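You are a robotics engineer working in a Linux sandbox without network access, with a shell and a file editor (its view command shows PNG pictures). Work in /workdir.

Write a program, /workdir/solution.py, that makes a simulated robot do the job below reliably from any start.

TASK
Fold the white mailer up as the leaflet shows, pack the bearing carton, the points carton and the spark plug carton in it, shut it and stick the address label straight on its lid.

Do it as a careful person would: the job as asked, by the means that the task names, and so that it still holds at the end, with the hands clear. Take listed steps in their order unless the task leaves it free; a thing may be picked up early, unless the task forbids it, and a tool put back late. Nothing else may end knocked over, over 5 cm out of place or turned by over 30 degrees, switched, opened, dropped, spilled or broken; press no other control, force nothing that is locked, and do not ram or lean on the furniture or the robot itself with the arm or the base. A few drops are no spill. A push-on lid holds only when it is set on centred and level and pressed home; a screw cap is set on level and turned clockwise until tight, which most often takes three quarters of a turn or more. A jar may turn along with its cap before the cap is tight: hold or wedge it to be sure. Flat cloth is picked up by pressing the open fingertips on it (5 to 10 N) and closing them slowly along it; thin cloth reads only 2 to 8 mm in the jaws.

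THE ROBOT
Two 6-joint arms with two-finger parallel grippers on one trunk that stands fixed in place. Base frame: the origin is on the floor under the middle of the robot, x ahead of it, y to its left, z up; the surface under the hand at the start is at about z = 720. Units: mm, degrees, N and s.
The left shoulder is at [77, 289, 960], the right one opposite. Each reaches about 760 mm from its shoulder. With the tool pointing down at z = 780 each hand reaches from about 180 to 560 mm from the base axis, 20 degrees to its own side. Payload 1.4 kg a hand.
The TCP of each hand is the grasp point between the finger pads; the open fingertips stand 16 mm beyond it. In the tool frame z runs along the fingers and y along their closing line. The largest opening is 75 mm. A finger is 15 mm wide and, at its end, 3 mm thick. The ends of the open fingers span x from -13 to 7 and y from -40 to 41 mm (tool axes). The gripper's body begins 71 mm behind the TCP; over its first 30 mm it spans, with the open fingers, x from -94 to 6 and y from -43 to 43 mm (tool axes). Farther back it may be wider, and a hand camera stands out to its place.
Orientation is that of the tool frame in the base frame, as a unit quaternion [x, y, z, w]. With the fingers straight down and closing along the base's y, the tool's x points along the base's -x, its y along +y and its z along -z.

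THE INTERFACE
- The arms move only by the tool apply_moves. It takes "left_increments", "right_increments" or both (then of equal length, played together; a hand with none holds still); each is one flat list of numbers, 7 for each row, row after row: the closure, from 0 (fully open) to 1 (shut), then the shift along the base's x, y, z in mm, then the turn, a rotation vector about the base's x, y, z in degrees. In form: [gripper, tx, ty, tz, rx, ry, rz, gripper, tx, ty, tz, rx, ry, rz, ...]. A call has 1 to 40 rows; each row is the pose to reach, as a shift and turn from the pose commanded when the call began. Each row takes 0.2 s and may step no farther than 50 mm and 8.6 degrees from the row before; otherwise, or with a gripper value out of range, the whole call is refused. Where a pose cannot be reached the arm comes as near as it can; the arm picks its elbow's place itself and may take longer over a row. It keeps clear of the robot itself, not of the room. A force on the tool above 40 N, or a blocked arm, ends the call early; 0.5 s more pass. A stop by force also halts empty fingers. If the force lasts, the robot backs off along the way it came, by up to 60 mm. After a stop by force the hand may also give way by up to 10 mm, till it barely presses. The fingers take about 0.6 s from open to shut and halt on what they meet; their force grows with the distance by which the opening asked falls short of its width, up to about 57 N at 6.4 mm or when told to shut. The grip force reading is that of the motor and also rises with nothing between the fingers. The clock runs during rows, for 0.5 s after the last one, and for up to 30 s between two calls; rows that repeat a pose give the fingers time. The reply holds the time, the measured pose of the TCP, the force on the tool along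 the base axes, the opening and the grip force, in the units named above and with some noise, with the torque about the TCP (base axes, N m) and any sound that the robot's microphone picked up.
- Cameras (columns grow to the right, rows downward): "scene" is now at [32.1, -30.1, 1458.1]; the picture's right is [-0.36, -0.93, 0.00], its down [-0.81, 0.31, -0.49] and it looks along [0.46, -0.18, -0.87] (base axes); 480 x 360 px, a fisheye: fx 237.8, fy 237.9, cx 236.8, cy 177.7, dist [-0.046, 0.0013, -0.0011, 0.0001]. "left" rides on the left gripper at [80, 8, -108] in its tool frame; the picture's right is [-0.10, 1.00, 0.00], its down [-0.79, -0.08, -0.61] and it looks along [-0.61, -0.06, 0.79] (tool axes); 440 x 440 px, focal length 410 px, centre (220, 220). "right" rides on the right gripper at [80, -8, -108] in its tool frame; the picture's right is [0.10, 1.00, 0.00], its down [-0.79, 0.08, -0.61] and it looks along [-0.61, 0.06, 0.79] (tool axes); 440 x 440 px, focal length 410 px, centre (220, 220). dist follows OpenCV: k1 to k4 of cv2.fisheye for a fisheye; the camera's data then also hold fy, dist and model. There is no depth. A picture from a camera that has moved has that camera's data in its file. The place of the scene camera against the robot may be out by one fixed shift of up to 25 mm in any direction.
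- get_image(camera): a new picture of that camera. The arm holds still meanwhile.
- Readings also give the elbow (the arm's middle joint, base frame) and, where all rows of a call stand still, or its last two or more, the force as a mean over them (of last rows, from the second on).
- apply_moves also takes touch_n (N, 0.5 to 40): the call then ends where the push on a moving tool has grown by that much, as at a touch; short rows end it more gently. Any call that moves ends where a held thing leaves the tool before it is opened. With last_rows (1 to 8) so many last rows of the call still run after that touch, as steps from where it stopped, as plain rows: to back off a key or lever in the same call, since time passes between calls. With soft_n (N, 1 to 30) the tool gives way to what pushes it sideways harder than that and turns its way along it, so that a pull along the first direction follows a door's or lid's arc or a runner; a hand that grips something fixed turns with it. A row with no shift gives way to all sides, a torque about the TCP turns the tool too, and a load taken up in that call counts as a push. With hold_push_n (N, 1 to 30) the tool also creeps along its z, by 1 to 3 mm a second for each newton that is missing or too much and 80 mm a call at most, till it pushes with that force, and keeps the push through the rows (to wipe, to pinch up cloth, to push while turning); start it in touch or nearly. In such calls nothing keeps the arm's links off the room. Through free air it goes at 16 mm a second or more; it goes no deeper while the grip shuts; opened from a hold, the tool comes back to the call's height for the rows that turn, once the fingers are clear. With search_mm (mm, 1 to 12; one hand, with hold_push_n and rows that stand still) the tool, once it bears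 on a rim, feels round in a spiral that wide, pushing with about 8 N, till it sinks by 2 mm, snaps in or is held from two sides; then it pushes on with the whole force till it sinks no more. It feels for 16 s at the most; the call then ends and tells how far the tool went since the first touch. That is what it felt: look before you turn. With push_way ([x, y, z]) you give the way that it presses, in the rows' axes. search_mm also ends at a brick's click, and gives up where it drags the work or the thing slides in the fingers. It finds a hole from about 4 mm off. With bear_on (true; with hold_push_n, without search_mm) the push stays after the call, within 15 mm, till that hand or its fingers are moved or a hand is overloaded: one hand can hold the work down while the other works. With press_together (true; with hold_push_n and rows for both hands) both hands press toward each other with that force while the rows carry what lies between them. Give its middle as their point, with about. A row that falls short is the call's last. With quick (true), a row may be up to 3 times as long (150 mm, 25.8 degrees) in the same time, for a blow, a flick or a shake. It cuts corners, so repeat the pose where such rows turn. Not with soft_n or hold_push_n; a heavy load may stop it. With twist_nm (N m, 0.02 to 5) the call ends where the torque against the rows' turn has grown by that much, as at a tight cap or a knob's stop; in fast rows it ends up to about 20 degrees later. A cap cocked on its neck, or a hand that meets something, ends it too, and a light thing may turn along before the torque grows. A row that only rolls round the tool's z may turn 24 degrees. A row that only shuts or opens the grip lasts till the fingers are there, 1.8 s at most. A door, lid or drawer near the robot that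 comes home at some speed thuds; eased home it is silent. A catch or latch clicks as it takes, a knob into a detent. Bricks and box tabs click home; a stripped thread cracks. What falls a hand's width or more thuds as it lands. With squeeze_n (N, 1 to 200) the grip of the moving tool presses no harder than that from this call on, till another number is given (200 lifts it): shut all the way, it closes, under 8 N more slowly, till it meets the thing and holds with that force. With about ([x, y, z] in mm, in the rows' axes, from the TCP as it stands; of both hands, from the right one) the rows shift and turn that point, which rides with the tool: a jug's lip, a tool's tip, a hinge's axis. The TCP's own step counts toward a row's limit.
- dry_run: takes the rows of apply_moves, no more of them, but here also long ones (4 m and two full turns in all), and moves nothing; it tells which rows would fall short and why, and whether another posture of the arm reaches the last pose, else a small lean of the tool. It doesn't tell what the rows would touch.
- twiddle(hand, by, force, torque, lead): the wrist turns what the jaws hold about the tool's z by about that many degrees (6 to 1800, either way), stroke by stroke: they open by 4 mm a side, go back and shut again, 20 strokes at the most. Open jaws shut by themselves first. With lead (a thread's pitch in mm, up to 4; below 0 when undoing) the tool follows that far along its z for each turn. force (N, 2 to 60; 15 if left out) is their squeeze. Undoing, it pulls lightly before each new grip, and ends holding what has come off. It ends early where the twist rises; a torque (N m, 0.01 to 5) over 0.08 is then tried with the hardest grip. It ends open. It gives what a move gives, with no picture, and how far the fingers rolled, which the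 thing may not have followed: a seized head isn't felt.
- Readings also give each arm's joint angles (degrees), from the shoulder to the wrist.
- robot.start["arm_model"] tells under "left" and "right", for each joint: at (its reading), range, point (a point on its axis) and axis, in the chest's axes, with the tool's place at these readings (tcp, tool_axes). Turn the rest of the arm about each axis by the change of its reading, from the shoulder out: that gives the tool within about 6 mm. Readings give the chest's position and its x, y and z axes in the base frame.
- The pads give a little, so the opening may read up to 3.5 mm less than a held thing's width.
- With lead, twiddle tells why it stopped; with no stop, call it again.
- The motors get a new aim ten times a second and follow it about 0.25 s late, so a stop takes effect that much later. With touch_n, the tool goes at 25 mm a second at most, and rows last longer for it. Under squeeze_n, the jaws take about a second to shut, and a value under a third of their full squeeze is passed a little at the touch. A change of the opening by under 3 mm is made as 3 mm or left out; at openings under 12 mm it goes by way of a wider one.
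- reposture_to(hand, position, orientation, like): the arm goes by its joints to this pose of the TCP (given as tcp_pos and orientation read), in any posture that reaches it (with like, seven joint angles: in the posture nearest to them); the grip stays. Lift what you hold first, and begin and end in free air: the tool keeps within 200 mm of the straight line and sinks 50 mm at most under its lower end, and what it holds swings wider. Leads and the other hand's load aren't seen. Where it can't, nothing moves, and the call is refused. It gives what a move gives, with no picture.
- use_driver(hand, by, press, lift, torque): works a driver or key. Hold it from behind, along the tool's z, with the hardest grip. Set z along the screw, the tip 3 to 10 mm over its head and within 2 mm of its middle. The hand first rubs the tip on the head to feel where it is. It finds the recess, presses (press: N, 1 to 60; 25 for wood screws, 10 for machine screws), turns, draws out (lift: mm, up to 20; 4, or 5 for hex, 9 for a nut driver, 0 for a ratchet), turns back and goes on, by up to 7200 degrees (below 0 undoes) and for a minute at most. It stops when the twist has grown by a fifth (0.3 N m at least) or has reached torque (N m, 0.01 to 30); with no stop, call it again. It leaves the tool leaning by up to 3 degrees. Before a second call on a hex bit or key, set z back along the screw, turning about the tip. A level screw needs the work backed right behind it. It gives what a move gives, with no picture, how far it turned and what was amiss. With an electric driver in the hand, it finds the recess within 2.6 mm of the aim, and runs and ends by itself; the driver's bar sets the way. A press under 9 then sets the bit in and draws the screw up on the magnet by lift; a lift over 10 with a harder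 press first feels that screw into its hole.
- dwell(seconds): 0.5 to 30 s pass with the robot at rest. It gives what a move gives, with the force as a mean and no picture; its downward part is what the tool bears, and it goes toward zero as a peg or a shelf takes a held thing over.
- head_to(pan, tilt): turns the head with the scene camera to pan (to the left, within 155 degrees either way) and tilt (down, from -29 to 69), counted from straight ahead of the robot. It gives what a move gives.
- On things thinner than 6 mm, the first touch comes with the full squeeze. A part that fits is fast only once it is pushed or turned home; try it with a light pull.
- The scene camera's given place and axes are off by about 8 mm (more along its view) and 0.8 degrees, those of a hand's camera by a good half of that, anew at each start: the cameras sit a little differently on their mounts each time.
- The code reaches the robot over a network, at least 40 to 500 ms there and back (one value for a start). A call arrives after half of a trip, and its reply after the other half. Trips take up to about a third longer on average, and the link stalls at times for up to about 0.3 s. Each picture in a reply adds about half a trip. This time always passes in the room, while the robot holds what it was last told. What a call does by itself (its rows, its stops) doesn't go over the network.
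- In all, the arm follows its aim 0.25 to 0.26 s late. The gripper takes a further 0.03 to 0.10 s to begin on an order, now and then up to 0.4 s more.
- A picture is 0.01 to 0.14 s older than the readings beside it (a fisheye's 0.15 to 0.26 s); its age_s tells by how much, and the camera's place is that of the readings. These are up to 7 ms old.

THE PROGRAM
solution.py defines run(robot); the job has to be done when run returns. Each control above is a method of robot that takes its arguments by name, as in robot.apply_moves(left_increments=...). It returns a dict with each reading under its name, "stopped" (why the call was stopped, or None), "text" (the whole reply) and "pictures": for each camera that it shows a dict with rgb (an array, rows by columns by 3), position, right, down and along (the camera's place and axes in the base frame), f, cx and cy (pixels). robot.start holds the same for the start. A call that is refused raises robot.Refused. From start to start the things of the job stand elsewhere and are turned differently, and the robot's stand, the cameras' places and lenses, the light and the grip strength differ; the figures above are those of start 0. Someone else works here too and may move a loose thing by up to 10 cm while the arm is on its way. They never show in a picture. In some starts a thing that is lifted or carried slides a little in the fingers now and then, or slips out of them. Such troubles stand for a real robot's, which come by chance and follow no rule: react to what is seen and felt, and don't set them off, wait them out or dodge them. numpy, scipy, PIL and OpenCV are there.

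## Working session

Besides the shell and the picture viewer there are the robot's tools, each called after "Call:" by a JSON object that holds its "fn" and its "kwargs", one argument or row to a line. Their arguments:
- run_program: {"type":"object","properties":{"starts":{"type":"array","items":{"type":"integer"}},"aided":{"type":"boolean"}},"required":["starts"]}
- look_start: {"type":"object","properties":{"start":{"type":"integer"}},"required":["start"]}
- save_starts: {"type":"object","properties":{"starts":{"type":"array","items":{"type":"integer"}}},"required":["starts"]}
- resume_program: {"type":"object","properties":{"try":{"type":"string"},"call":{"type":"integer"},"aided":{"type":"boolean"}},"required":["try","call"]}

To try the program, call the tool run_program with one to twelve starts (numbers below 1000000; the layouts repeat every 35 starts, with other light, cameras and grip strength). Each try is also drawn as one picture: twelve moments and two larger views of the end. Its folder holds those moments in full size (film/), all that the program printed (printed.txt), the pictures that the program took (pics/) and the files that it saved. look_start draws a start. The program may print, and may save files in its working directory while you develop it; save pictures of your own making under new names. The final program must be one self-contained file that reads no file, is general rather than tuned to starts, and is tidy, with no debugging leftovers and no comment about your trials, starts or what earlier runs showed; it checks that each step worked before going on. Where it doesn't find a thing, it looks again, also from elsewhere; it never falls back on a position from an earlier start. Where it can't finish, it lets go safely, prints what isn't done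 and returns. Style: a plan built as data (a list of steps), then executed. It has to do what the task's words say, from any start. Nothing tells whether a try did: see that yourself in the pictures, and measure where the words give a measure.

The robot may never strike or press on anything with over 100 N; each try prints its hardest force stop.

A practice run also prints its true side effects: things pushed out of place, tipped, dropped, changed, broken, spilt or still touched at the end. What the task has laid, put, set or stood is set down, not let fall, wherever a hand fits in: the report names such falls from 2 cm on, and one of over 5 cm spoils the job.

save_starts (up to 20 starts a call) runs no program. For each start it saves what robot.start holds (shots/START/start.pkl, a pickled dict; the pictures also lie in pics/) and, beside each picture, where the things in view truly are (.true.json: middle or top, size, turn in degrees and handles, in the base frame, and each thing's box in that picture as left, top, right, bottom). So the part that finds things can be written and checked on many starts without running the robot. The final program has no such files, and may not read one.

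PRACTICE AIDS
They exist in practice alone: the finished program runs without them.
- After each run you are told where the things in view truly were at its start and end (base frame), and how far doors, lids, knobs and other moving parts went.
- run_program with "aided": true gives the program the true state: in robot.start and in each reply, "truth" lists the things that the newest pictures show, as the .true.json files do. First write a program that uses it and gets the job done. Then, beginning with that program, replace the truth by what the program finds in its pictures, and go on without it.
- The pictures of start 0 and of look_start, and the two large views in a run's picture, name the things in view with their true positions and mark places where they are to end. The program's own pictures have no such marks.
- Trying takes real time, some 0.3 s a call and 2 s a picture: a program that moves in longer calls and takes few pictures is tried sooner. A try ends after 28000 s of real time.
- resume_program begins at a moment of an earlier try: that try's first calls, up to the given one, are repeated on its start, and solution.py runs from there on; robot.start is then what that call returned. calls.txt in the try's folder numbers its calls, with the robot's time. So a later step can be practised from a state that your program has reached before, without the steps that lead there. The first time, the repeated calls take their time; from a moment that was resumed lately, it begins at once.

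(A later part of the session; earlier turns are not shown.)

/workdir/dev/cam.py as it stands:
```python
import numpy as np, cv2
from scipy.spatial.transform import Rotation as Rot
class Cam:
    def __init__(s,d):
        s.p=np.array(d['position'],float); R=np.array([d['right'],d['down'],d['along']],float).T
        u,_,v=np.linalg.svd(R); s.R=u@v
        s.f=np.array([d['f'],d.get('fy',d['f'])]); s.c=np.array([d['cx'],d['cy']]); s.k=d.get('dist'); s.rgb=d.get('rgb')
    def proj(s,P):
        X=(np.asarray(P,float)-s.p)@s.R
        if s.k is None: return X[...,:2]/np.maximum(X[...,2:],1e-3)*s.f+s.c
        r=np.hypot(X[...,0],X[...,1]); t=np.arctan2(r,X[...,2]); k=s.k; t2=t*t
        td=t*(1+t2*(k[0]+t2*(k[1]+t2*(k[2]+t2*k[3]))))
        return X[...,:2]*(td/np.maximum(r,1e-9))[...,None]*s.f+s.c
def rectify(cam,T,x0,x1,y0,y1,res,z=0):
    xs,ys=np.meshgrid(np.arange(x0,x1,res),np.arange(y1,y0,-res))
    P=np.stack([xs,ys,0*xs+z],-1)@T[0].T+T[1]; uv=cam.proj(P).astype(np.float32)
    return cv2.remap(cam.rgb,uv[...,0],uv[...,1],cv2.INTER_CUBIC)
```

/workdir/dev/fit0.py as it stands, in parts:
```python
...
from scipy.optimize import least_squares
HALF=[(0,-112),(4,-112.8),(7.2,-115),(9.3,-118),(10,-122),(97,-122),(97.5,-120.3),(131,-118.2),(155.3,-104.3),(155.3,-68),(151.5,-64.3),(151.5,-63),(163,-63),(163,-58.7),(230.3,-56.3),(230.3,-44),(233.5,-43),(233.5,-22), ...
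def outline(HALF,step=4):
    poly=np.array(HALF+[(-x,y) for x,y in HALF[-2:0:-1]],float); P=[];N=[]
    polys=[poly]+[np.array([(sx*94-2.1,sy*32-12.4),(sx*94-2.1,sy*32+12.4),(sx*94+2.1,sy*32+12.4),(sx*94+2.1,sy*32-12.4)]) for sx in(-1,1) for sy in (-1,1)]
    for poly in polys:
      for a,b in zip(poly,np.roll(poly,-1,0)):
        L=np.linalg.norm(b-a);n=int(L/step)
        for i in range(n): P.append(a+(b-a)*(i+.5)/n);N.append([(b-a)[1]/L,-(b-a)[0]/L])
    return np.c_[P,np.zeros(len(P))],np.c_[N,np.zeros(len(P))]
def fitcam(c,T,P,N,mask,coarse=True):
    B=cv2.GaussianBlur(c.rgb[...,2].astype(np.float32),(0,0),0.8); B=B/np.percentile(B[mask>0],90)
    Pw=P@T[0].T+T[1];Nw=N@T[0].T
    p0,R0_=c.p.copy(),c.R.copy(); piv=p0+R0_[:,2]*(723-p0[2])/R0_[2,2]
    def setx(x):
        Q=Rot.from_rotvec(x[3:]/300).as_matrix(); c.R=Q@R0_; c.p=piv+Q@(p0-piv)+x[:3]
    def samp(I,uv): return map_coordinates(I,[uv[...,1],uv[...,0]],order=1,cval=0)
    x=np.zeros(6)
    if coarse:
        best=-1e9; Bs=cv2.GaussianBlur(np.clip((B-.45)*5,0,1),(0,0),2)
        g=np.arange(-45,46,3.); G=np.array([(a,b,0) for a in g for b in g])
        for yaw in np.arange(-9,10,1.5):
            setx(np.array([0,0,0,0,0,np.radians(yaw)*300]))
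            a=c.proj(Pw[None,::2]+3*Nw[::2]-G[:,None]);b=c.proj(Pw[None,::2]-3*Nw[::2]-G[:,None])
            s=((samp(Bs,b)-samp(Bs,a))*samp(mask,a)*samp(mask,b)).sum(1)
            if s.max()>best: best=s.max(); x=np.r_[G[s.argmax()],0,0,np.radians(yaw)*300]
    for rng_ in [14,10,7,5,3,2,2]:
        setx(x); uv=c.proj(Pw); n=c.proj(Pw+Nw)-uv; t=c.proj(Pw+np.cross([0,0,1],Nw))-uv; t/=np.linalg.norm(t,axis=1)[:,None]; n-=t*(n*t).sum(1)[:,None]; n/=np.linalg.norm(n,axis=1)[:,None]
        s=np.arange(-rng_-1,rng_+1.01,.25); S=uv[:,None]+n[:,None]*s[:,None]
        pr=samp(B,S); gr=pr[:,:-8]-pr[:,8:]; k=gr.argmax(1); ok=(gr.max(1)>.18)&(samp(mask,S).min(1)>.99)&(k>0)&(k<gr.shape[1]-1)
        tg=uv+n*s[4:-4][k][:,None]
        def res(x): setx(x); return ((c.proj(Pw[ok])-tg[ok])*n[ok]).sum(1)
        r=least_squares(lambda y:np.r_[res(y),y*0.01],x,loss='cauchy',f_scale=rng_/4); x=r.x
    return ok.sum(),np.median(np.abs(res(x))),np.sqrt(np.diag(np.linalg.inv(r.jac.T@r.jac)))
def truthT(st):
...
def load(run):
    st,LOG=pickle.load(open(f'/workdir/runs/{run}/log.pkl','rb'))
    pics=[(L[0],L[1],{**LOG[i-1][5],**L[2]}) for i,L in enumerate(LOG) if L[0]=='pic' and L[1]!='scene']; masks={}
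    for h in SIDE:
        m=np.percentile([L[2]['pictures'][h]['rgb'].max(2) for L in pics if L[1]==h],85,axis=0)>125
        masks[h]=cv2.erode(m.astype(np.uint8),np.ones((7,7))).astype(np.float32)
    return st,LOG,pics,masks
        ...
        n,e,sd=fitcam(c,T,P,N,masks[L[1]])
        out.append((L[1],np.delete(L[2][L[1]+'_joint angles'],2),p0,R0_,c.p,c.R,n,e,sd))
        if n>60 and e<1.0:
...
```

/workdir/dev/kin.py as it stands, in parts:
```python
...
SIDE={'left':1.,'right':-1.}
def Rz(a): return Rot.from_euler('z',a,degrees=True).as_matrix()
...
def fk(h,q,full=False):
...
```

View /workdir/v/a.png

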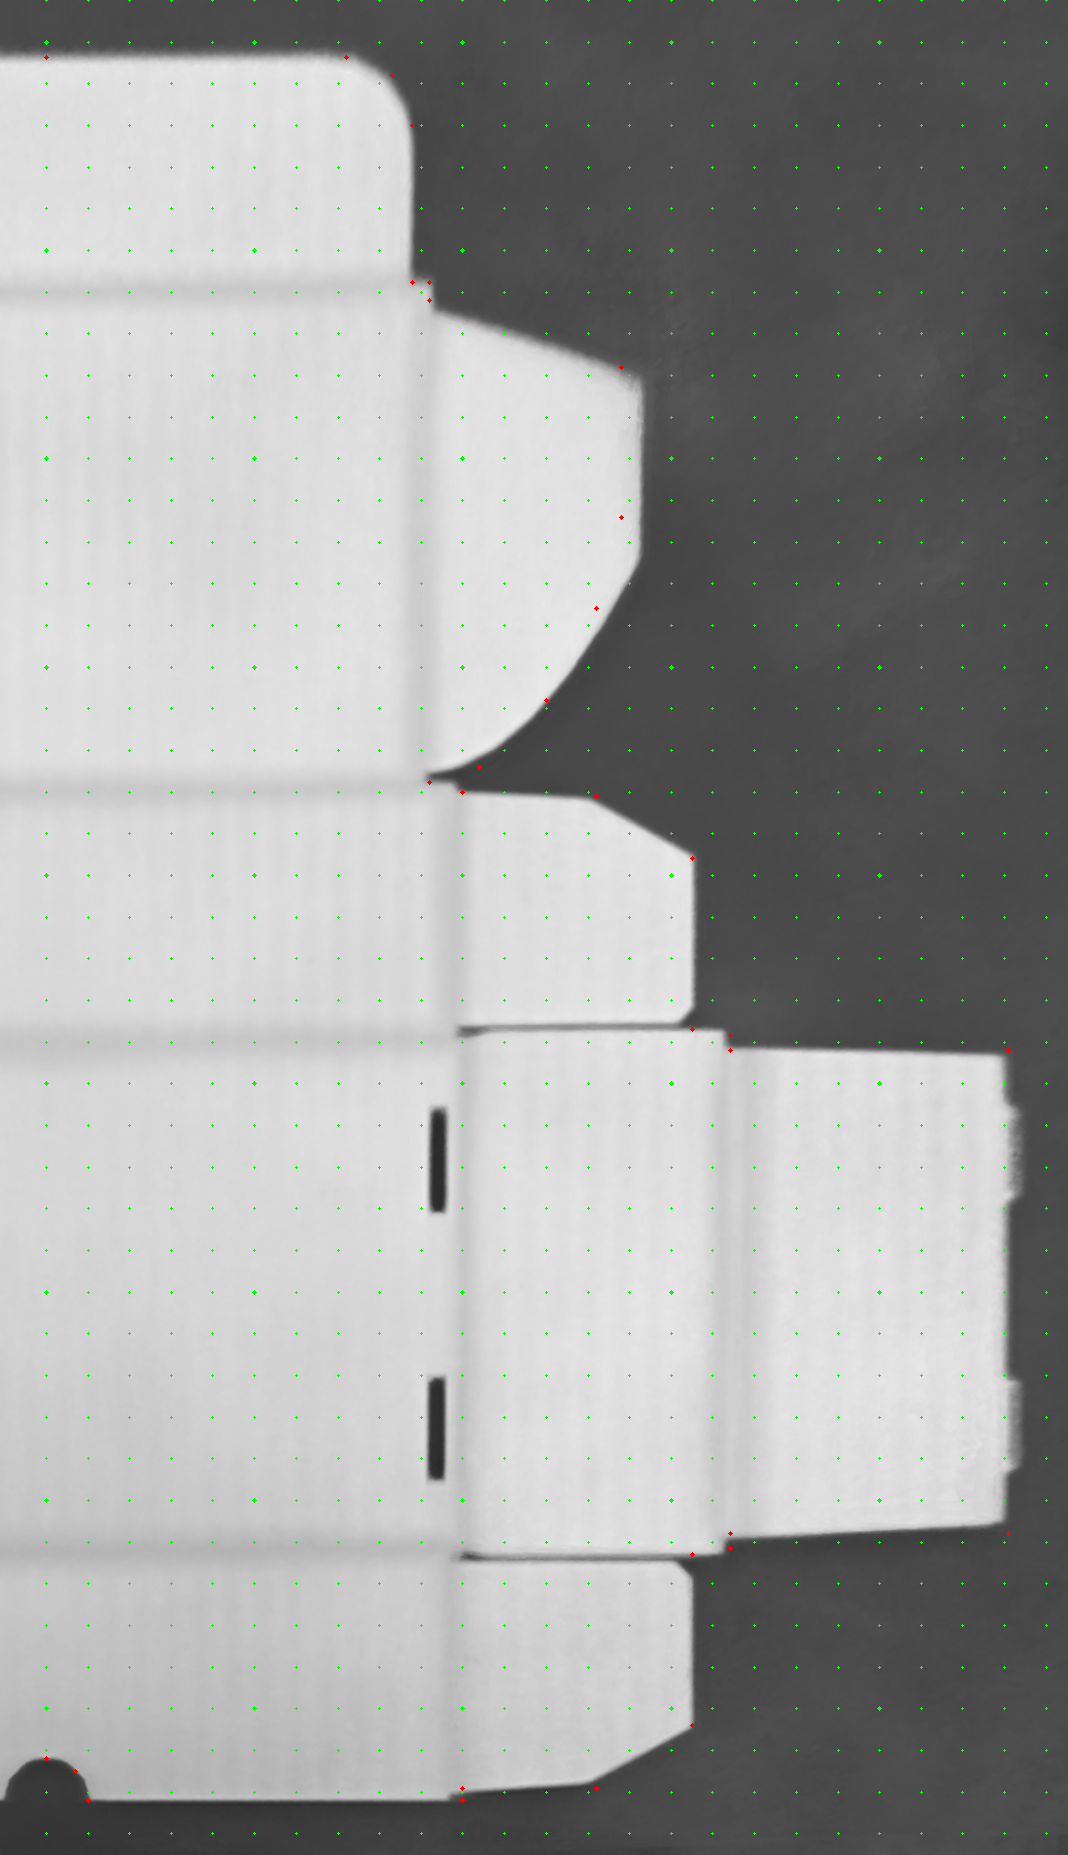

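```bash
cd /workdir; python3 - <<'E'
import re
s=open('dev/fit0.py').read()
s=re.sub(r"HALF=\[.*\]\n","HALF=[(0,-112),(4,-112.8),(7.2,-115),(9.3,-118),(10,-122),(97,-122),(97.5,-120.3),(131,-118.2),(155.3,-104.3),(155.3,-68),(151.5,-64.3),(151.5,-63),(163,-63),(163,-58.7),(230.3,-56.3),(230.3,-44),(233.5,-43),(233.5,-22),(230.3,-21),(230.3,21),(233.5,22),(233.5,43),(230.3,44),(230.3,56.3),(163,58.7),(163,63),(151.5,63),(151.5,64.3),(155.3,68),(155.3,104.3),(131,118.2),(99,120.3),(98,122.4),(96,123.5),(100,126.3),(108,130.5),(114,135.3),(120,141.5),(132,157),(142.7,176),(142.7,219.5),(93,236),(92.5,243),(88,243),(88,277),(87,284),(83,291),(76,295.8),(68,297),(0,297)]\n",s,1)
s=s.replace("sx*93.5-2.2,sy*31-12","sx*94-2.1,sy*32-12.4").replace("sx*93.5-2.2,sy*31+12","sx*94-2.1,sy*32+12.4").replace("sx*93.5+2.2,sy*31+12","sx*94+2.1,sy*32+12.4").replace("sx*93.5+2.2,sy*31-12","sx*94+2.1,sy*32-12.4")
open('dev/fit0.py','w').write(s)
E
python3 dev/fit0.py 2>&1 | sed 's/np.int64//g; s/np.float64//g' | cut -c1-300
cat > /tmp/a.py <<'E'
import sys;sys.path.insert(0,'/workdir/dev')
from kin import *
import pickle
from scipy.optimize import least_squares
np.set_printoptions(precision=2,suppress=True,linewidth=200)
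for run in ['006_start18','006_start25']:
  out=pickle.load(open(f'/tmp/{run}.pkl','rb'))
  for h in SIDE:
    O=[o for o in out if o[0]==h and o[8].max()<6]
    if run.endswith('18'):
      for o in O[:8]:
        p,R=fk(h,o[1]); Q=o[5]@o[3].T; tcp=o[4]+Q@(p-o[2])
        print(h,o[1].round(0),'dtcp(tool)',R.T@(tcp-p),'drot(tool)',R.T@np.degrees(Rot.from_matrix(Q).as_rotvec()),o[8].round(1))
    def res(x,mode):
        r=[]
        for o in O:
            p,R,P,A=fk(h,o[1],True); pc=R.T@(o[2]-p); Rc=R.T@o[3]
            com=p-120*R[:,2]-35*R[:,0]; c3=(P[2]+P[3])/2
            tau=np.array([A[j]@(np.cross(com-P[j],[0,0,-8e-3])+(j<=2)*np.cross(c3-P[j],[0,0,-1e-2])+(j<=2)*np.cross(P[3]-P[j],[0,0,-5e-3])) for j in range(6)])
            p2,R2=fk(h,o[1]+x[:6]+(mode>0)*x[15:21]*tau+(mode>1)*x[21:27]*np.sign(tau))
            cp=p2+R2@(pc+x[6:9]); cR=R2@Rot.from_rotvec(np.radians(x[9:12])).as_matrix()@Rc
            W=Rz(x[14]); tp=W@(o[4]-[400,0,0])+[400+x[12],x[13],0]; tR=W@o[5]
            piv=o[4]+o[5][:,2]*(723-o[4][2])/o[5][2,2]; loc=o[5].T@(piv-o[4])
            r.append(np.r_[(cp+cR@loc-(tp+tR@loc)),np.degrees(Rot.from_matrix(cR@tR.T).as_rotvec())*4])
        return np.array(r)
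    for mode in (0,1,2):
        pr=np.r_[[1/3]*6,[1/5]*3,[1/2]*3,2,2,3,[.5]*6,[1]*6]
        x=least_squares(lambda x:np.r_[res(x,mode).ravel(),x*pr*.5],np.zeros(27),loss='soft_l1').x
        print(run,h,len(O),mode,'rms',np.sqrt((res(x,mode)**2).mean(0)),'dq',x[:6],'cam',x[6:12],x[12:15],x[15:21] if mode else '',x[21:] if mode>1 else '')
E
python3 /tmp/a.py
```

```text
[((217), (0.27)), ((183), (0.25)), ((184), (0.25)), ((237), (0.26)), ((203), (0.24)), ((182), (0.45)), ((115), (0.21)), ((205), (0.33)), ((202), (0.48)), ((235), (0.27)), ((181), (0.25)), ((245), (0.47)), ((216), (0.28)), ((216), (0.3)), ((115), (0.25)), ((153), (0.29)), ((221), (0.26)), ((143), (0.
[((210), (0.29)), ((178), (0.24)), ((164), (0.36)), ((132), (0.27)), ((175), (0.29)), ((169), (0.27)), ((174), (0.28)), ((153), (0.38)), ((217), (0.37)), ((198), (0.24)), ((232), (0.51)), ((144), (0.27)), ((182), (0.27)), ((240), (0.31)), ((205), (0.26)), ((152), (0.26)), ((164), (0.23)), ((147), (0
left [ 18.   2. 135.  14.  71. -98.] dtcp(tool) [-6.57 -0.4  -1.34] drot(tool) [-3.02 -1.4  -2.63] [0.2 0.7 0.5 0.9 0.8 0.7]
left [ 18.  47.  58.  71.  70. -72.] dtcp(tool) [ 4.21 -8.12  3.68] drot(tool) [-3.   -3.68 -2.76] [0.2 0.7 0.4 0.9 1.  1.2]
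left [33. 40. 69. 72. 74.  2.] dtcp(tool) [ 0.52 -0.47  7.34] drot(tool) [ 3.32 -3.23 -2.5 ] [0.2 0.5 0.6 1.4 1.3 0.9]
left [  4.  15. 120.  27.  63.  21.] dtcp(tool) [ 0.37 -9.51  1.2 ] drot(tool) [ 2.78 -2.33 -2.03] [0.4 0.3 0.4 0.4 0.5 0.3]
left [ 37.  16. 115.  33.  73.  10.] dtcp(tool) [ 1.05 -3.59  0.94] drot(tool) [ 3.32 -2.47 -2.48] [0.5 0.7 0.6 0.9 0.8 0.6]
left [ 17.  34.  86.  44.  82. -37.] dtcp(tool) [-4.68 -9.27  1.73] drot(tool) [-0.69 -3.33 -3.24] [0.5 0.4 0.4 0.7 0.8 0.5]
left [32. 50. 58. 72. 75. 57.] dtcp(tool) [-0.62  0.6  -1.22] drot(tool) [ 3.94  0.93 -2.82] [0.9 0.5 1.3 1.7 1.3 1.2]
left [ 38.   7. 127.  17. 109. -44.] dtcp(tool) [-7.44 -9.71  4.39] drot(tool) [-0.68 -2.83 -4.43] [0.7 0.6 0.7 0.6 0.8 0.5]
006_start18 left 16 0 rms [1.57 3.64 3.48 2.7  2.14 1.43] dq [-0.74 -1.63  2.21 -3.46 -2.25  2.1 ] cam [-0.62 -1.91  7.06  0.08 -0.14 -0.52] [ 5.1  -1.26 -0.27]  
006_start18 left 16 1 rms [1.55 2.89 3.6  3.   2.49 1.39] dq [-0.37 -1.76 -0.69 -4.39 -2.14  2.28] cam [-0.64 -1.38  2.35  0.24 -0.21 -0.7 ] [ 1.12 -0.68 -0.32] [ 0.   -0.02  0.97 -1.41  0.58  4.78] 
006_start18 left 16 2 rms [1.63 2.73 3.65 3.02 2.32 1.3 ] dq [-0.27 -1.38 -1.53 -4.54 -2.14  2.23] cam [-0.82 -1.18  1.93  0.23 -0.23 -0.76] [ 0.92 -0.56 -0.41] [ 0.   -0.05  1.23 -0.79 -0.7   0.87] [ 0.   -0.15 -0.17 -0.17  0.21  0.17]
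right [ 25.  46.  62.  70.  82. -49.] dtcp(tool) [ 2.02 -6.36 -8.52] drot(tool) [-3.55  1.19 -3.61] [0.2 0.3 0.3 0.5 0.9 0.3]
right [ 43.   7. 128.  24. 110. -60.] dtcp(tool) [ 9.02 -0.83  0.  ] drot(tool) [-3.71 -0.35 -5.16] [0.2 0.3 0.7 3.2 1.  0.5]
right [ 55.  22. 112.  24. 110. -62.] dtcp(tool) [ 7.04 -9.48 -6.05] drot(tool) [-5.31  2.38 -7.62] [0.5 0.7 2.6 5.4 1.9 1.3]
right [ 60.  52.  60.  61. 107. -37.] dtcp(tool) [20.78 -4.25  2.41] drot(tool) [-3.1   1.03 -4.88] [0.2 0.6 0.9 1.6 1.5 0.7]
right [ 30.  49.  62.  65.  76. -74.] dtcp(tool) [ 6.31 -4.97 -2.01] drot(tool) [-4.36 -0.43 -3.28] [0.5 0.5 0.5 0.8 0.9 0.7]
right [ 40.  27. 101.  34.  84.  41.] dtcp(tool) [  2.7  -18.92   0.29] drot(tool) [ 0.62  3.   -3.84] [0.8 0.3 0.6 1.7 0.6 0.7]
right [ 54.  27.  86.  64. 101. -25.] dtcp(tool) [  2.12 -12.08  -5.1 ] drot(tool) [-3.97  4.44 -4.9 ] [0.2 0.3 1.  2.8 4.7 0.7]
right [43. 42. 76. 58. 89. 78.] dtcp(tool) [-2.11 -7.42  0.85] drot(tool) [ 5.49  1.02 -4.45] [0.2 0.2 0.4 2.1 1.6 0.9]
006_start18 right 16 0 rms [1.95 3.02 3.04 4.95 2.76 1.52] dq [-0.59  1.2  -0.08  2.79 -1.44 -3.67] cam [  2.26  -2.41 -11.74   0.3   -0.37  -0.96] [-10.55  -1.13  -0.25]  
006_start18 right 16 1 rms [1.84 2.57 3.11 5.11 2.82 1.46] dq [-0.52  0.73 -1.3   2.88 -1.39 -3.63] cam [  2.47  -2.36 -10.     0.26  -0.34  -0.97] [-11.17  -1.23  -0.2 ] [-0.    0.02  0.29  1.11  0.43  5.4 ] 
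006_start18 right 16 2 rms [1.82 2.61 3.08 5.19 2.82 1.39] dq [-0.5   0.62 -0.25  2.95 -1.44 -3.38] cam [ 2.97 -2.12 -9.81  0.31 -0.47 -1.01] [-11.55  -1.09  -0.32] [-0.    0.03  0.05  0.62 -0.67  1.18] [ 0.    0.07 -0.03  0.09  0.13  0.18]
006_start25 left 16 0 rms [2.62 2.84 3.   3.53 2.38 1.36] dq [-0.41 -0.13  1.39 -2.28 -1.21  0.74] cam [10.64  1.23 -1.81  0.4  -0.57 -0.63] [ 4.38 -1.74 -0.02]  
006_start25 left 16 1 rms [2.49 2.37 3.19 3.71 2.3  1.29] dq [-0.34 -1.01 -0.45 -2.43 -1.28  0.43] cam [10.74  1.86 -1.28  0.34 -0.55 -0.69] [ 2.77 -1.07 -0.33] [0.   0.05 0.55 0.78 0.15 3.18] 
006_start25 left 16 2 rms [1.74 2.49 3.3  3.89 2.14 1.3 ] dq [-0.28 -1.07  2.38 -2.24 -1.37  0.78] cam [10.96  1.8   0.37  0.19 -0.6  -0.76] [ 2.68 -1.67  0.05] [ 0.    0.06 -0.18 -0.16 -1.04  1.34] [ 0.   -0.12  0.25  0.36  0.16  0.08]
006_start25 right 16 0 rms [2.64 3.16 4.19 3.6  2.57 1.83] dq [-1.77  0.38  0.51  1.76 -1.57 -0.64] cam [-5.51  0.95 13.96  0.35 -0.7  -0.25] [-1.29 -1.44  0.28]  
006_start25 right 16 1 rms [2.32 3.03 4.15 3.63 2.6  1.92] dq [-1.57  0.23  1.21  2.66 -1.28 -0.66] cam [-5.1   0.29 17.5   0.02 -0.73 -0.15] [-0.25 -0.39  0.39] [-0.    0.03 -0.42  1.94 -0.06  0.66] 
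006_start25 right 16 2 rms [1.84 3.11 4.23 3.43 2.58 1.94] dq [-1.54  0.11  1.69  2.56 -1.39 -0.66] cam [-5.53  0.5  17.31  0.09 -0.74 -0.1 ] [-0.59 -0.72  0.36] [-0.    0.03 -0.51  0.92 -3.36  2.38] [-0.    0.01  0.18  0.18  0.38 -0.08]<stdin>:3: DeprecationWarning: 'count' is passed as positional argument
```

```bash
cd /workdir; python3 - <<'E'
s=open('dev/fit0.py').read()
s=s.replace("    Pw=P@T[0].T+T[1];Nw=N@T[0].T\n","    Pw=P@T[0].T+T[1];Nw=N@T[0].T\n    Pw[:,2]-=2.6*(((c.p-Pw)*Nw).sum(1)>0)\n")
s=s.replace("    return ok.sum(),","    c.obs=(Pw[ok],tg[ok],n[ok],np.nonzero(ok)[0],Nw[ok])\n    return ok.sum(),")
s=s.replace("c.p,c.R,n,e,sd))","c.p,c.R,n,e,sd,c.obs,T))")
open('dev/fit0.py','w').write(s)
E
python3 dev/fit0.py 2>&1 | sed 's/np.int64//g; s/np.float64//g' | cut -c1-300
cat > /tmp/a.py <<'E'
import sys;sys.path.insert(0,'/workdir/dev')
from kin import *
import pickle
from fit0 import outline,HALF
from scipy.optimize import least_squares
from scipy.sparse import lil_matrix
np.set_printoptions(precision=2,suppress=True,linewidth=200)
O=[];G=[]
for i,run in enumerate(['006_start18','006_start25']):
  for o in pickle.load(open(f'/tmp/{run}.pkl','rb')): O.append(o);G.append(2*i+(o[0]=='right'))
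P,N=outline(HALF); nP=len(P)
# mirror index
mi=np.array([np.argmin(np.linalg.norm(P*[-1,1,1]-p,axis=1)) for p in P]); grp=np.unique(np.minimum(mi,np.arange(nP)),return_inverse=True)[1]; nG=grp.max()+1
def res(x):
    K=x[:16].reshape(4,4); d=x[16:16+nG]; X=x[16+nG:].reshape(-1,6); r=[]
    for o,g,y in zip(O,G,X):
        Pw,tg,n,idx,Nw=o[9]; R=Rot.from_rotvec(y[3:]/300).as_matrix()@o[5]; C=(Pw+Nw*d[grp[idx]][:,None]-o[4]-y[:3])@R; u=C[:,:2]/C[:,2:]
        uv=u*(1+K[g,1]/100*(u*u).sum(1))[:,None]*(409.9+K[g,0])+220+K[g,2:]
        r.append(((uv-tg)*n).sum(1))
    return np.r_[np.concatenate(r),d*.5,x[:16]*.02]
x0=np.zeros(16+nG+6*len(O)); S=lil_matrix((len(res(x0)),len(x0))); k=0
for i,(o,g) in enumerate(zip(O,G)):
    m=len(o[9][0]); S[k:k+m,4*g:4*g+4]=1; S[k:k+m,16+nG+6*i:22+nG+6*i]=1; S[np.arange(k,k+m),16+grp[o[9][3]]]=1; k+=m
S[np.arange(k,k+nG),16+np.arange(nG)]=1; S[np.arange(k+nG,k+nG+16),np.arange(16)]=1
from scipy.optimize._numdiff import approx_derivative,group_columns
import scipy.sparse as sp
x=x0; gc=group_columns(S)
for it in range(8):
    r=res(x); J=approx_derivative(res,x,abs_step=1e-3,sparsity=(S,gc),method='2-point'); w=1/(1+(r/.5)**2); w[k:]=1
    H=(J.T@sp.diags(w)@J).toarray(); x=x-np.linalg.solve(H+1e-6*np.eye(len(x)),J.T@(w*r))
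print(np.median(np.abs(res(x0)[:k])),np.median(np.abs(res(x)[:k]))); print(x[:16].reshape(4,4))
d=x[16:16+nG][grp]
print([(int(p[0]),int(p[1]),round(float(e),1)) for p,e in list(zip(P,d))[::3] if p[0]>=0])
X=x[16+nG:].reshape(-1,6)
pickle.dump([(g,o[0],o[1],o[2],o[3],o[4]+y[:3],Rot.from_rotvec(y[3:]/300).as_matrix()@o[5],o[8]) for o,g,y in zip(O,G,X)],open('/tmp/ba.pkl','wb'))
E
python3 /tmp/a.py
```

```text
[((202), (0.26)), ((174), (0.25)), ((183), (0.26)), ((224), (0.26)), ((199), (0.25)), ((157), (0.43)), ((109), (0.23)), ((198), (0.38)), ((197), (0.47)), ((223), (0.46)), ((177), (0.38)), ((230), (0.47)), ((214), (0.49)), ((211), (0.28)), ((111), (0.3)), ((144), (0.28)), ((207), (0.25)), ((142), (0.
[((197), (0.26)), ((169), (0.24)), ((161), (0.3)), ((127), (0.25)), ((163), (0.4)), ((171), (0.29)), ((167), (0.3)), ((139), (0.25)), ((210), (0.45)), ((195), (0.27)), ((219), (0.51)), ((138), (0.35)), ((170), (0.31)), ((236), (0.43)), ((204), (0.32)), ((151), (0.28)), ((161), (0.25)), ((116), (0.21
0.27107215223718073 0.16567334453632282
[[-0.77 -0.37 -0.21  0.67]
 [ 0.22 -0.36 -0.23  1.73]
 [-2.59 -0.4  -0.08 -0.58]
 [-2.18 -0.47 -0.87 -1.46]]
[(2, -112, -0.6), (16, -122, -0.0), (28, -122, 0.1), (41, -122, 0.0), (53, -122, -0.0), (65, -122, 0.0), (78, -122, 0.0), (90, -122, 0.0), (103, -119, -0.1), (116, -119, -0.2), (128, -118, -0.3), (141, -112, 0.3), (153, -105, 0.4), (155, -94, 0.9), (155, -82, 1.0), (155, -70, 1.1), (160, -63, -0.4), (169, -58, -0.1), (181, -58, -0.2), (194, -57, -0.4), (207, -57, -0.6), (219, -56, -0.7), (230, -54, -0.9), (233, -40, -1.1), (233, -28, -1.1), (230, -14, -0.9), (230, -2, -0.8), (230, 10, -0.7), (233, 24, -0.9), (233, 36, -1.4), (230, 50, -0.7), (223, 56, -0.3), (211, 56, -0.2), (198, 57, -0.0), (186, 57, 0.1), (173, 58, 0.1), (163,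 60, 1.1), (153, 66, 0.2), (155, 78, 1.5), (155, 90, 1.5), (155, 102, 1.5), (145, 110, 0.8), (133, 117, 0.5), (121, 118, 0.1), (109, 119, 0.0), (98, 124, -1.5), (111, 132, -0.3), (121, 143, 0.4), (130, 155, 0.3), (137, 166, 0.7), (142, 178, 0.9), (142, 191, 1.0), (142, 204, 1.0), (142, 217, 0.6), (133, 222, -1.3), (121, 226, -1.0), (110, 230, -0.9), (98, 234, -0.8), (90, 243, -1.0), (88, 253, -0.7), (88, 266, -0.6), (87, 280, -0.9), (81, 292, -1.2), (70, 296, -0.2), (58, 297, 0.3), (46, 297, 0.3), (34, 297, 0.3), (22, 297, 0.2), (10, 297, 0.2), (91, -34, 1.6), (91, -21, 1.6), (96, -25, -2.5), (96, -38, -2.5), (91, 21, 1.7), (91, 34, 1.7), (94, 44, -1.4), (96, 34, -2.5), (96, 21, -2.5)]
```

```bash
cd /workdir; sed -i 's/Pw\[:,2\]-=2.6\*/Pw[:,2]-=0.0*/' dev/fit0.py; python3 dev/fit0.py >/dev/null 2>&1;  python3 /tmp/a.py; python3 -c "
import cv2,glob,numpy as np
f=sorted(glob.glob('runs/006_start18/pics/*.png'))
f=[x for x in f if '000' not in x and 'scene' not in x]
ims=[cv2.resize(cv2.imread(f[i])[:260],None,fx=2,fy=2,interpolation=cv2.INTER_CUBIC) for i in (14,29,3,23)]
cv2.imwrite('v/a.png',np.vstack([np.hstack(ims[:2]),np.hstack(ims[2:])]))"
```

```text
0.2613703827511532 0.13834090795747855
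[[-0.87 -0.36 -0.4  -0.17]
 [ 1.04 -0.64 -0.61  1.02]
 [-1.72 -0.4  -0.06 -0.91]
 [-1.11 -0.58 -0.77 -0.12]]
[(2, -112, -0.8), (16, -122, -0.2), (28, -122, -0.2), (41, -122, -0.2), (53, -122, -0.2), (65, -122, -0.2), (78, -122, -0.2), (90, -122, -0.2), (103, -119, -0.3), (116, -119, -0.3), (128, -118, -0.5), (141, -112, 0.1), (153, -105, 0.2), (155, -94, 1.2), (155, -82, 1.2), (155, -70, 1.3), (160, -63, -0.2), (169, -58, 0.2), (181, -58, 0.0), (194, -57, -0.2), (207, -57, -0.4), (219, -56, -0.5), (230, -54, -0.9), (233, -40, -1.3), (233, -28, -1.2), (230, -14, -1.1), (230, -2, -1.0), (230, 10, -0.9), (233, 24, -1.2), (233, 36, -1.2), (230, 50, -0.9), (223, 56, -0.2), (211, 56, -0.0), (198, 57, 0.2), (186, 57, 0.2), (173, 58, 0.4), (163, 60, 1.2), (153, 66, 0.5), (155, 78, 1.5), (155, 90, 1.5), (155, 102, 1.5), (145, 110, 0.9), (133, 117, 0.7), (121, 118, 0.3), (109, 119, 0.3), (98, 124, -0.5), (111, 132, 0.5), (121, 143, 1.0), (130, 155, 0.8), (137, 166, 1.0), (142, 178, 0.9), (142, 191, 1.0), (142, 204, 1.0), (142, 217, 0.8), (133, 222, -1.3), (121, 226, -1.0), (110, 230, -0.9), (98, 234, -0.7), (90, 243, -0.8), (88, 253, -0.5), (88, 266, -0.4), (87, 280, -1.0), (81, 292, -1.6), (70, 296, -0.2), (58, 297, 0.3), (46, 297, 0.2), (34, 297, 0.3), (22, 297, 0.3), (10, 297, 0.3), (91, -34, 2.0), (91, -21, 2.0), (96, -25, -2.0), (96, -38, -2.1), (91, 21, 2.1), (91, 34, 2.1), (94, 44, -0.6), (96, 34, -2.1), (96, 21, -2.0)]
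```

View /workdir/v/a.png

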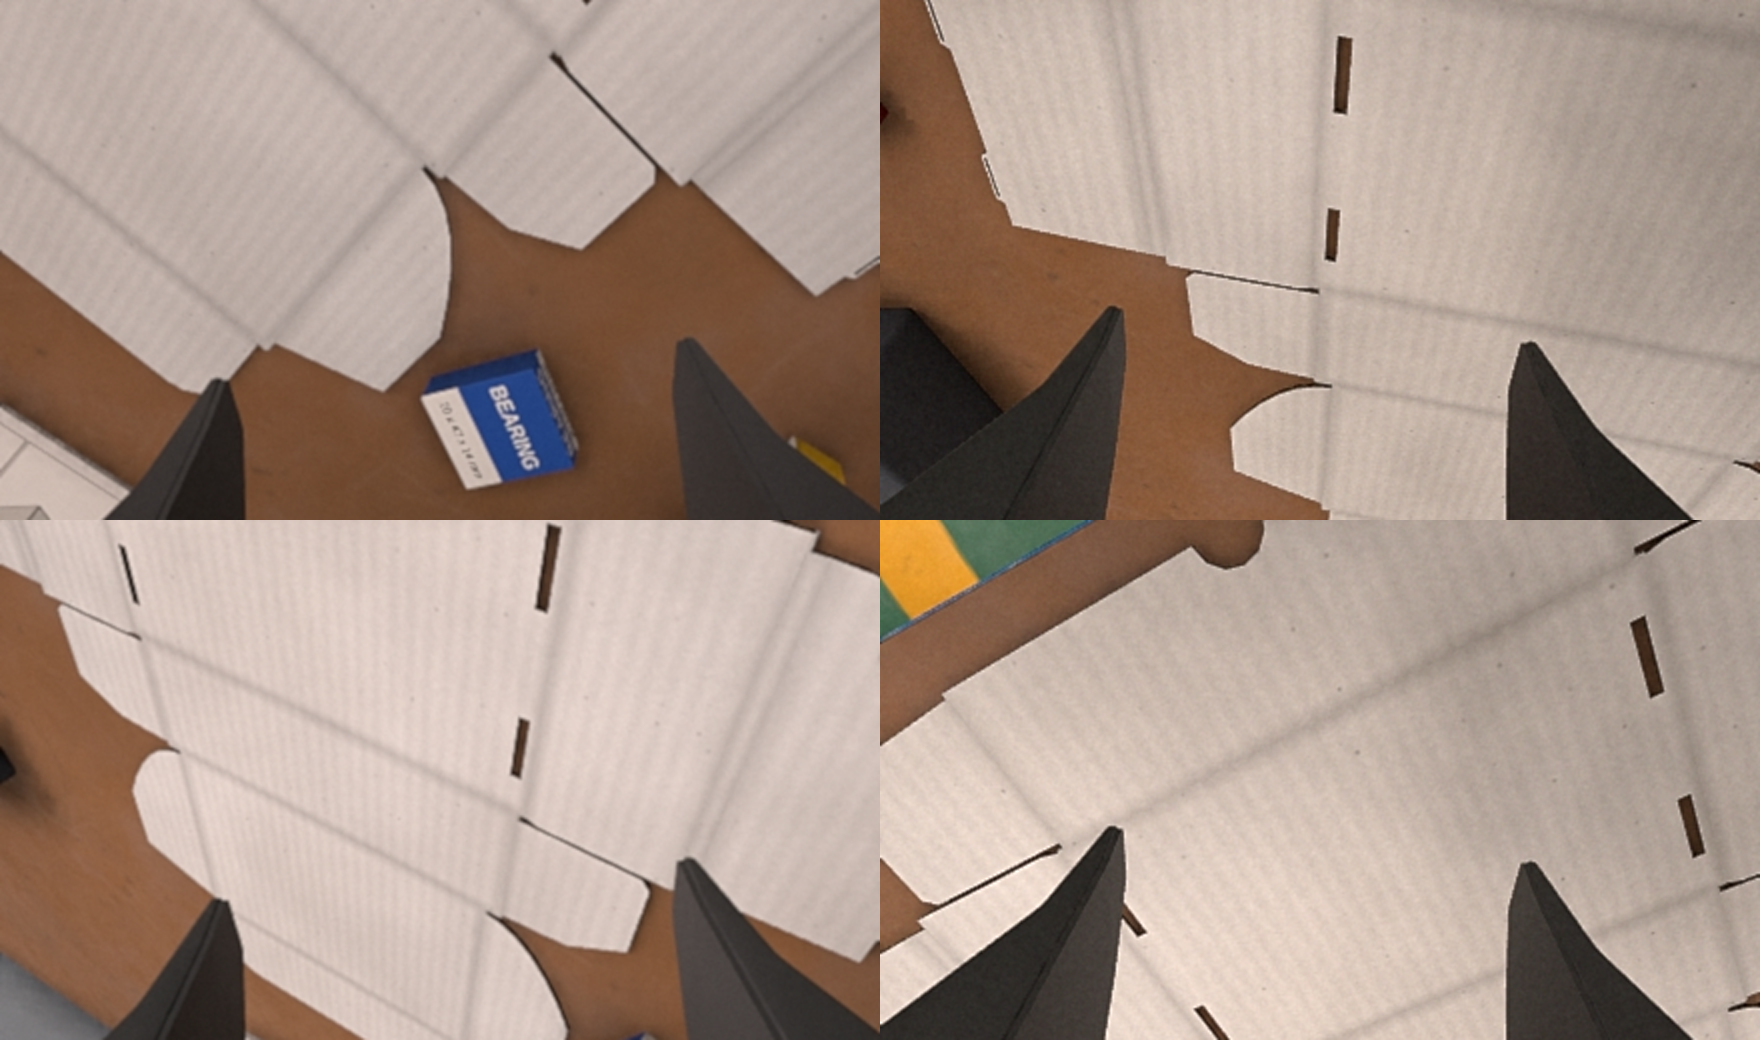

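```bash
cd /workdir; python3 - <<'E'
import re
s=open('dev/fit0.py').read()
s=re.sub(r"HALF=\[.*\]\n","HALF=[(0,-111.5),(4,-112.3),(7.2,-114.5),(9.3,-118),(10,-122),(99.5,-122),(100,-120.2),(133,-117.6),(157.5,-103.6),(157.5,-68),(153.7,-64.3),(153.7,-63),(165,-63),(165,-58.9),(230.7,-55.8),(230.7,-44),(233.7,-43),(233.7,-22),(230.7,-21),(230.7,21),(233.7,22),(233.7,43),(230.7,44),(230.7,56),(165,59),(165,63),(153.7,63),(153.7,64.3),(157.5,68),(157.5,104),(133,118.4),(101,120.5),(100,122.4),(97,123.5),(101,126.5),(109,130.5),(115.3,135.3),(121.7,141.5),(133.6,157),(144.3,176),(144.3,218),(94,234.8),(93.5,242.5),(88,242.5),(88,277),(86.7,283.5),(82.3,290),(76,295),(68,297.3),(0,297.3)]\n",s,count=1)
s=s.replace("sx*94","sx*96.5")
open('dev/fit0.py','w').write(s)
E
python3 dev/fit0.py >/dev/null 2>&1; sed -i 's/d\*.5,x\[:16\]/d*.1,x[:16]/' /tmp/a.py; python3 /tmp/a.py
cat > /tmp/b.py <<'E'
import sys;sys.path.insert(0,'/workdir/dev')
from kin import *
import pickle
from scipy.optimize import least_squares
np.set_printoptions(precision=2,suppress=True,linewidth=200)
A_=pickle.load(open('/tmp/ba.pkl','rb'))
for g in range(4):
    O=[o for o in A_ if o[0]==g and o[7].max()<4]; h=O[0][1]
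    def res(x,mode):
        r=[]
        for _,_,q,p0,R0_,tp,tR,sd in O:
            p,R,P,A=fk(h,q,True); pc=R.T@(p0-p); Rc=R.T@R0_
            com=p-120*R[:,2]-35*R[:,0]; c3=(P[2]+P[3])/2
            tau=np.array([A[j]@(np.cross(com-P[j],[0,0,-8e-3])+(j<=2)*np.cross(c3-P[j],[0,0,-1e-2])+(j<=2)*np.cross(P[3]-P[j],[0,0,-5e-3])) for j in range(6)])
            dq=x[:6]+(mode>0)*x[15:21]*tau+(mode>2)*x[27:33]*(q-[30,25,90,50,90,0])/60
            p2,R2=fk(h,q+dq)
            if mode>1: p2=p2+x[21:24]; Q=Rot.from_rotvec(np.radians(np.r_[x[24:26],0])).as_matrix(); p2=P[0]+Q@(p2-P[0]); R2=Q@R2
            cp=p2+R2@(pc+x[6:9]); cR=R2@Rot.from_rotvec(np.radians(x[9:12])).as_matrix()@Rc
            piv=tp+tR[:,2]*(723-tp[2])/tR[2,2]; loc=tR.T@(piv-tp)
            W=Rz(x[14]); tp=W@(tp-[400,0,0])+[400+x[12],x[13],0]; tR=W@tR
            r.append(np.r_[(cp+cR@loc-(tp+tR@loc)),np.degrees(Rot.from_matrix(cR@tR.T).as_rotvec())*4])
        return np.array(r)
    for mode in (0,1,2,3):
        pr=np.r_[[1/3]*6,[1/5]*3,[1/2]*3,2,2,3,[.5]*6,[.1]*3,1,1,1,[.5]*6]
        x=least_squares(lambda x:np.r_[res(x,mode).ravel(),x*pr*.5],np.zeros(33),loss='soft_l1').x
        print(g,h,len(O),mode,'rms',np.sqrt((res(x,mode)**2).mean(0)),'dq',x[:6],'cam',x[6:12],x[12:15],x[15:21] if mode else '',x[21:26] if mode>1 else '',x[27:] if mode>2 else '')
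E
python3 /tmp/b.py
```

```text
0.23917184717505413 0.13847276506936718
[[ 0.81  0.13 -0.7  -0.47]
 [ 0.64  0.28 -0.59 -0.47]
 [ 0.96 -0.05 -0.58 -0.31]
 [-0.11  0.14 -0.5  -0.74]]
[(2, -111, 0.0), (12, -122, 0.3), (24, -122, 0.3), (36, -122, 0.4), (48, -122, 0.4), (60, -122, 0.4), (73, -122, 0.4), (85, -122, 0.3), (97, -122, 0.3), (110, -119, 0.3), (122, -118, 0.5), (134, -116, 0.3), (145, -110, 0.4), (155, -104, 0.6), (157, -92, 0.0), (157, -79, 0.1), (155, -66, -0.2), (165, -60, 0.1), (175, -58, 0.1), (187, -57, 0.0), (199, -57, -0.0), (212, -56, -0.0), (224, -56, -0.0), (230, -46, -0.4), (233, -32, -0.7), (230, -18, -0.4), (230, -6, -0.4), (230, 6, -0.4), (230, 18, -0.3), (233, 32, -0.7), (230, 46, -0.5), (228, 56, 0.2), (216, 56, 0.3), (204, 57, 0.4), (191, 57, 0.4), (179, 58, 0.4), (167, 58, 0.1), (156, 63, 0.4), (157, 74, 0.0), (157, 86, 0.1), (157, 98, 0.1), (152, 107, 0.7), (141, 113, 0.3), (131, 118, 0.3), (119, 119, 0.4), (107, 120, 0.3), (103, 127, -0.3), (116, 136, -0.1), (126, 147, 0.2), (134, 158, -0.2), (141, 170, -0.1), (144, 182, -0.2), (144, 194, -0.1), (144, 207, -0.2), (142, 218, -0.4), (130, 222, -0.2), (119, 226, 0.2), (107, 230, 0.3), (95, 234, 0.5), (88, 244, -0.3), (88, 257, -0.2), (88, 270, -0.2), (84, 286, -0.6), (74, 295, -0.2), (62, 297, 0.0), (50, 297, -0.1), (38, 297, -0.1), (26, 297, -0.0), (14, 297, -0.1), (2, 297, -0.1), (94, -42, 0.2), (94, -29, 0.2), (96, -19, -0.1), (98, -29, -0.3), (98, -42, -0.3), (94, 25, 0.2), (94, 38, 0.2), (98, 42, -0.2), (98, 29, -0.2), (96, 19, 0.3)]
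0 left 16 0 rms [0.84 1.7  1.15 0.78 0.59 0.6 ] dq [-1.06 -0.21  0.94 -3.53 -2.46  2.47] cam [-0.8  -2.23  2.33 -0.02  0.01 -0.23] [10.62 -2.47  0.16]   
0 left 16 1 rms [0.61 1.28 0.97 0.74 0.74 0.6 ] dq [-0.97 -2.81  1.33 -3.62 -2.64  2.42] cam [-0.32 -2.28  5.34  0.02  0.11 -0.16] [ 5.01 -1.48 -0.09] [0.   0.16 0.23 0.59 2.15 0.47]  
0 left 16 2 rms [0.5  1.24 0.39 0.33 0.43 0.59] dq [-1.05 -0.6   0.71 -3.21 -2.96  2.63] cam [-1.07 -2.29  5.36  0.01  0.28 -0.03] [ 0.02 -0.01 -0.03] [-0.    0.12  0.02  0.89  2.48  0.77] [-10.32   4.11  -0.06  -0.09  -1.02] 
0 left 16 3 rms [0.53 1.11 0.29 0.34 0.33 0.52] dq [-1.05  0.42  0.99 -3.57 -3.    2.64] cam [-0.9  -2.54  4.51 -0.03  0.28 -0.03] [ 0.02 -0.01 -0.04] [ 0.    0.02 -0.09  1.01  2.44 -0.22] [-11.49   4.88   1.59   0.05  -0.81] [-0.46 -0.09 -0.39 -0.04  0.04 -0.04]
1 right 16 0 rms [1.27 1.4  1.26 0.79 0.77 0.64] dq [-1.07  0.89  0.17  2.75 -1.89 -3.69] cam [  2.1   -1.77 -13.35   0.61   0.05  -1.17] [-10.25  -1.1   -0.49]   
1 right 16 1 rms [0.83 1.37 1.12 0.78 0.51 0.62] dq [-1.08  0.59 -1.25  3.02 -1.84 -3.62] cam [  1.98  -1.68 -10.6    0.58   0.15  -1.1 ] [-9.5  -1.04 -0.63] [-0.    0.    0.25  1.55  0.56  0.96]  
1 right 16 2 rms [0.79 0.84 0.58 0.34 0.33 0.51] dq [-0.28  0.51 -0.77  2.86 -2.44 -3.52] cam [  2.09  -1.74 -11.08   0.52   0.24  -0.84] [-0.03  0.   -0.08] [-0.    0.02  0.31  1.2   1.87  2.06] [15.37 -1.91 -1.29 -0.21 -1.  ] 
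1 right 16 3 rms [0.69 0.8  0.56 0.32 0.32 0.43] dq [-0.18  1.41 -0.97  2.67 -2.49 -3.51] cam [  2.06  -1.68 -11.64   0.51   0.13  -0.81] [-0.03  0.01 -0.08] [ 0.   -0.06  0.31  1.29 -0.01 -0.51] [14.63 -2.88  0.03 -0.33 -0.94] [-0.41  0.21  0.01  0.25 -0.72 -0.08]
2 left 16 0 rms [1.23 1.46 0.76 0.73 0.75 0.66] dq [-0.41  0.01  0.69 -1.49 -1.26  1.28] cam [11.59 -0.82 -2.83 -0.09 -0.4  -0.2 ] [ 3.37 -2.19  0.15]   
2 left 16 1 rms [0.88 1.04 0.72 0.39 0.73 0.67] dq [-0.42 -1.98  0.43 -1.45 -1.35  1.24] cam [11.82 -0.5  -0.49 -0.08 -0.26 -0.14] [ 0.58 -0.51  0.03] [ 0.    0.14  0.25  0.89  1.67 -0.55]  
2 left 16 2 rms [0.75 0.92 0.38 0.31 0.6  0.68] dq [-0.27 -0.13 -0.38 -1.1  -1.5   1.42] cam [11.18 -0.61 -0.67 -0.01 -0.03 -0.12] [ 0.01 -0.01  0.01] [ 0.    0.11  0.22  0.91  2.4  -0.94] [-2.56  3.38 -1.66 -0.57 -1.16] 
2 left 16 3 rms [0.79 0.73 0.32 0.26 0.45 0.52] dq [-0.12  0.3  -0.89 -0.92 -1.63  1.48] cam [11.73 -0.68 -2.42 -0.08 -0.18 -0.09] [ 0.01 -0.01 -0.  ] [-0.    0.06  0.22  0.45  0.17 -0.01] [-3.32  4.41 -2.96 -0.28 -0.94] [-0.92 -0.21 -0.21 -0.29 -0.8  -0.02]
3 right 16 0 rms [1.57 1.48 1.42 0.94 0.88 0.78] dq [-1.35  0.54  0.87  1.57 -1.63 -0.39] cam [-3.69  1.04  7.32  0.28 -0.28  0.12] [-6.81 -1.52 -0.11]   
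3 right 16 1 rms [1.34 1.49 1.19 0.81 0.67 0.79] dq [-1.49 -0.21  2.32  2.41 -1.5  -0.24] cam [-4.14  1.02 11.58  0.13 -0.17  0.14] [-3.94 -1.06 -0.39] [-0.    0.09 -0.57  1.76  0.04 -0.38]  
3 right 16 2 rms [0.84 0.78 0.47 0.29 0.43 0.45] dq [-0.8   0.32  1.43  2.08 -2.35  0.06] cam [-3.27  0.22  8.09  0.06 -0.05  0.31] [-0.02 -0.   -0.05] [-0.    0.07 -0.12  0.97  2.12  1.18] [ 9.95  0.47 -3.82  0.03 -1.59] 
3 right 16 3 rms [0.71 0.8  0.47 0.25 0.36 0.4 ] dq [-0.67  1.22 -0.65  2.45 -2.38  0.05] cam [-3.58  0.21  7.27  0.06 -0.22  0.31] [-0.02  0.   -0.05] [-0.   -0.04  0.27 -0.01 -0.73 -0.63] [ 9.1  -0.35 -5.36 -0.06 -1.52] [-0.51  0.49 -0.09 -0.61 -1.04 -0.05]
```

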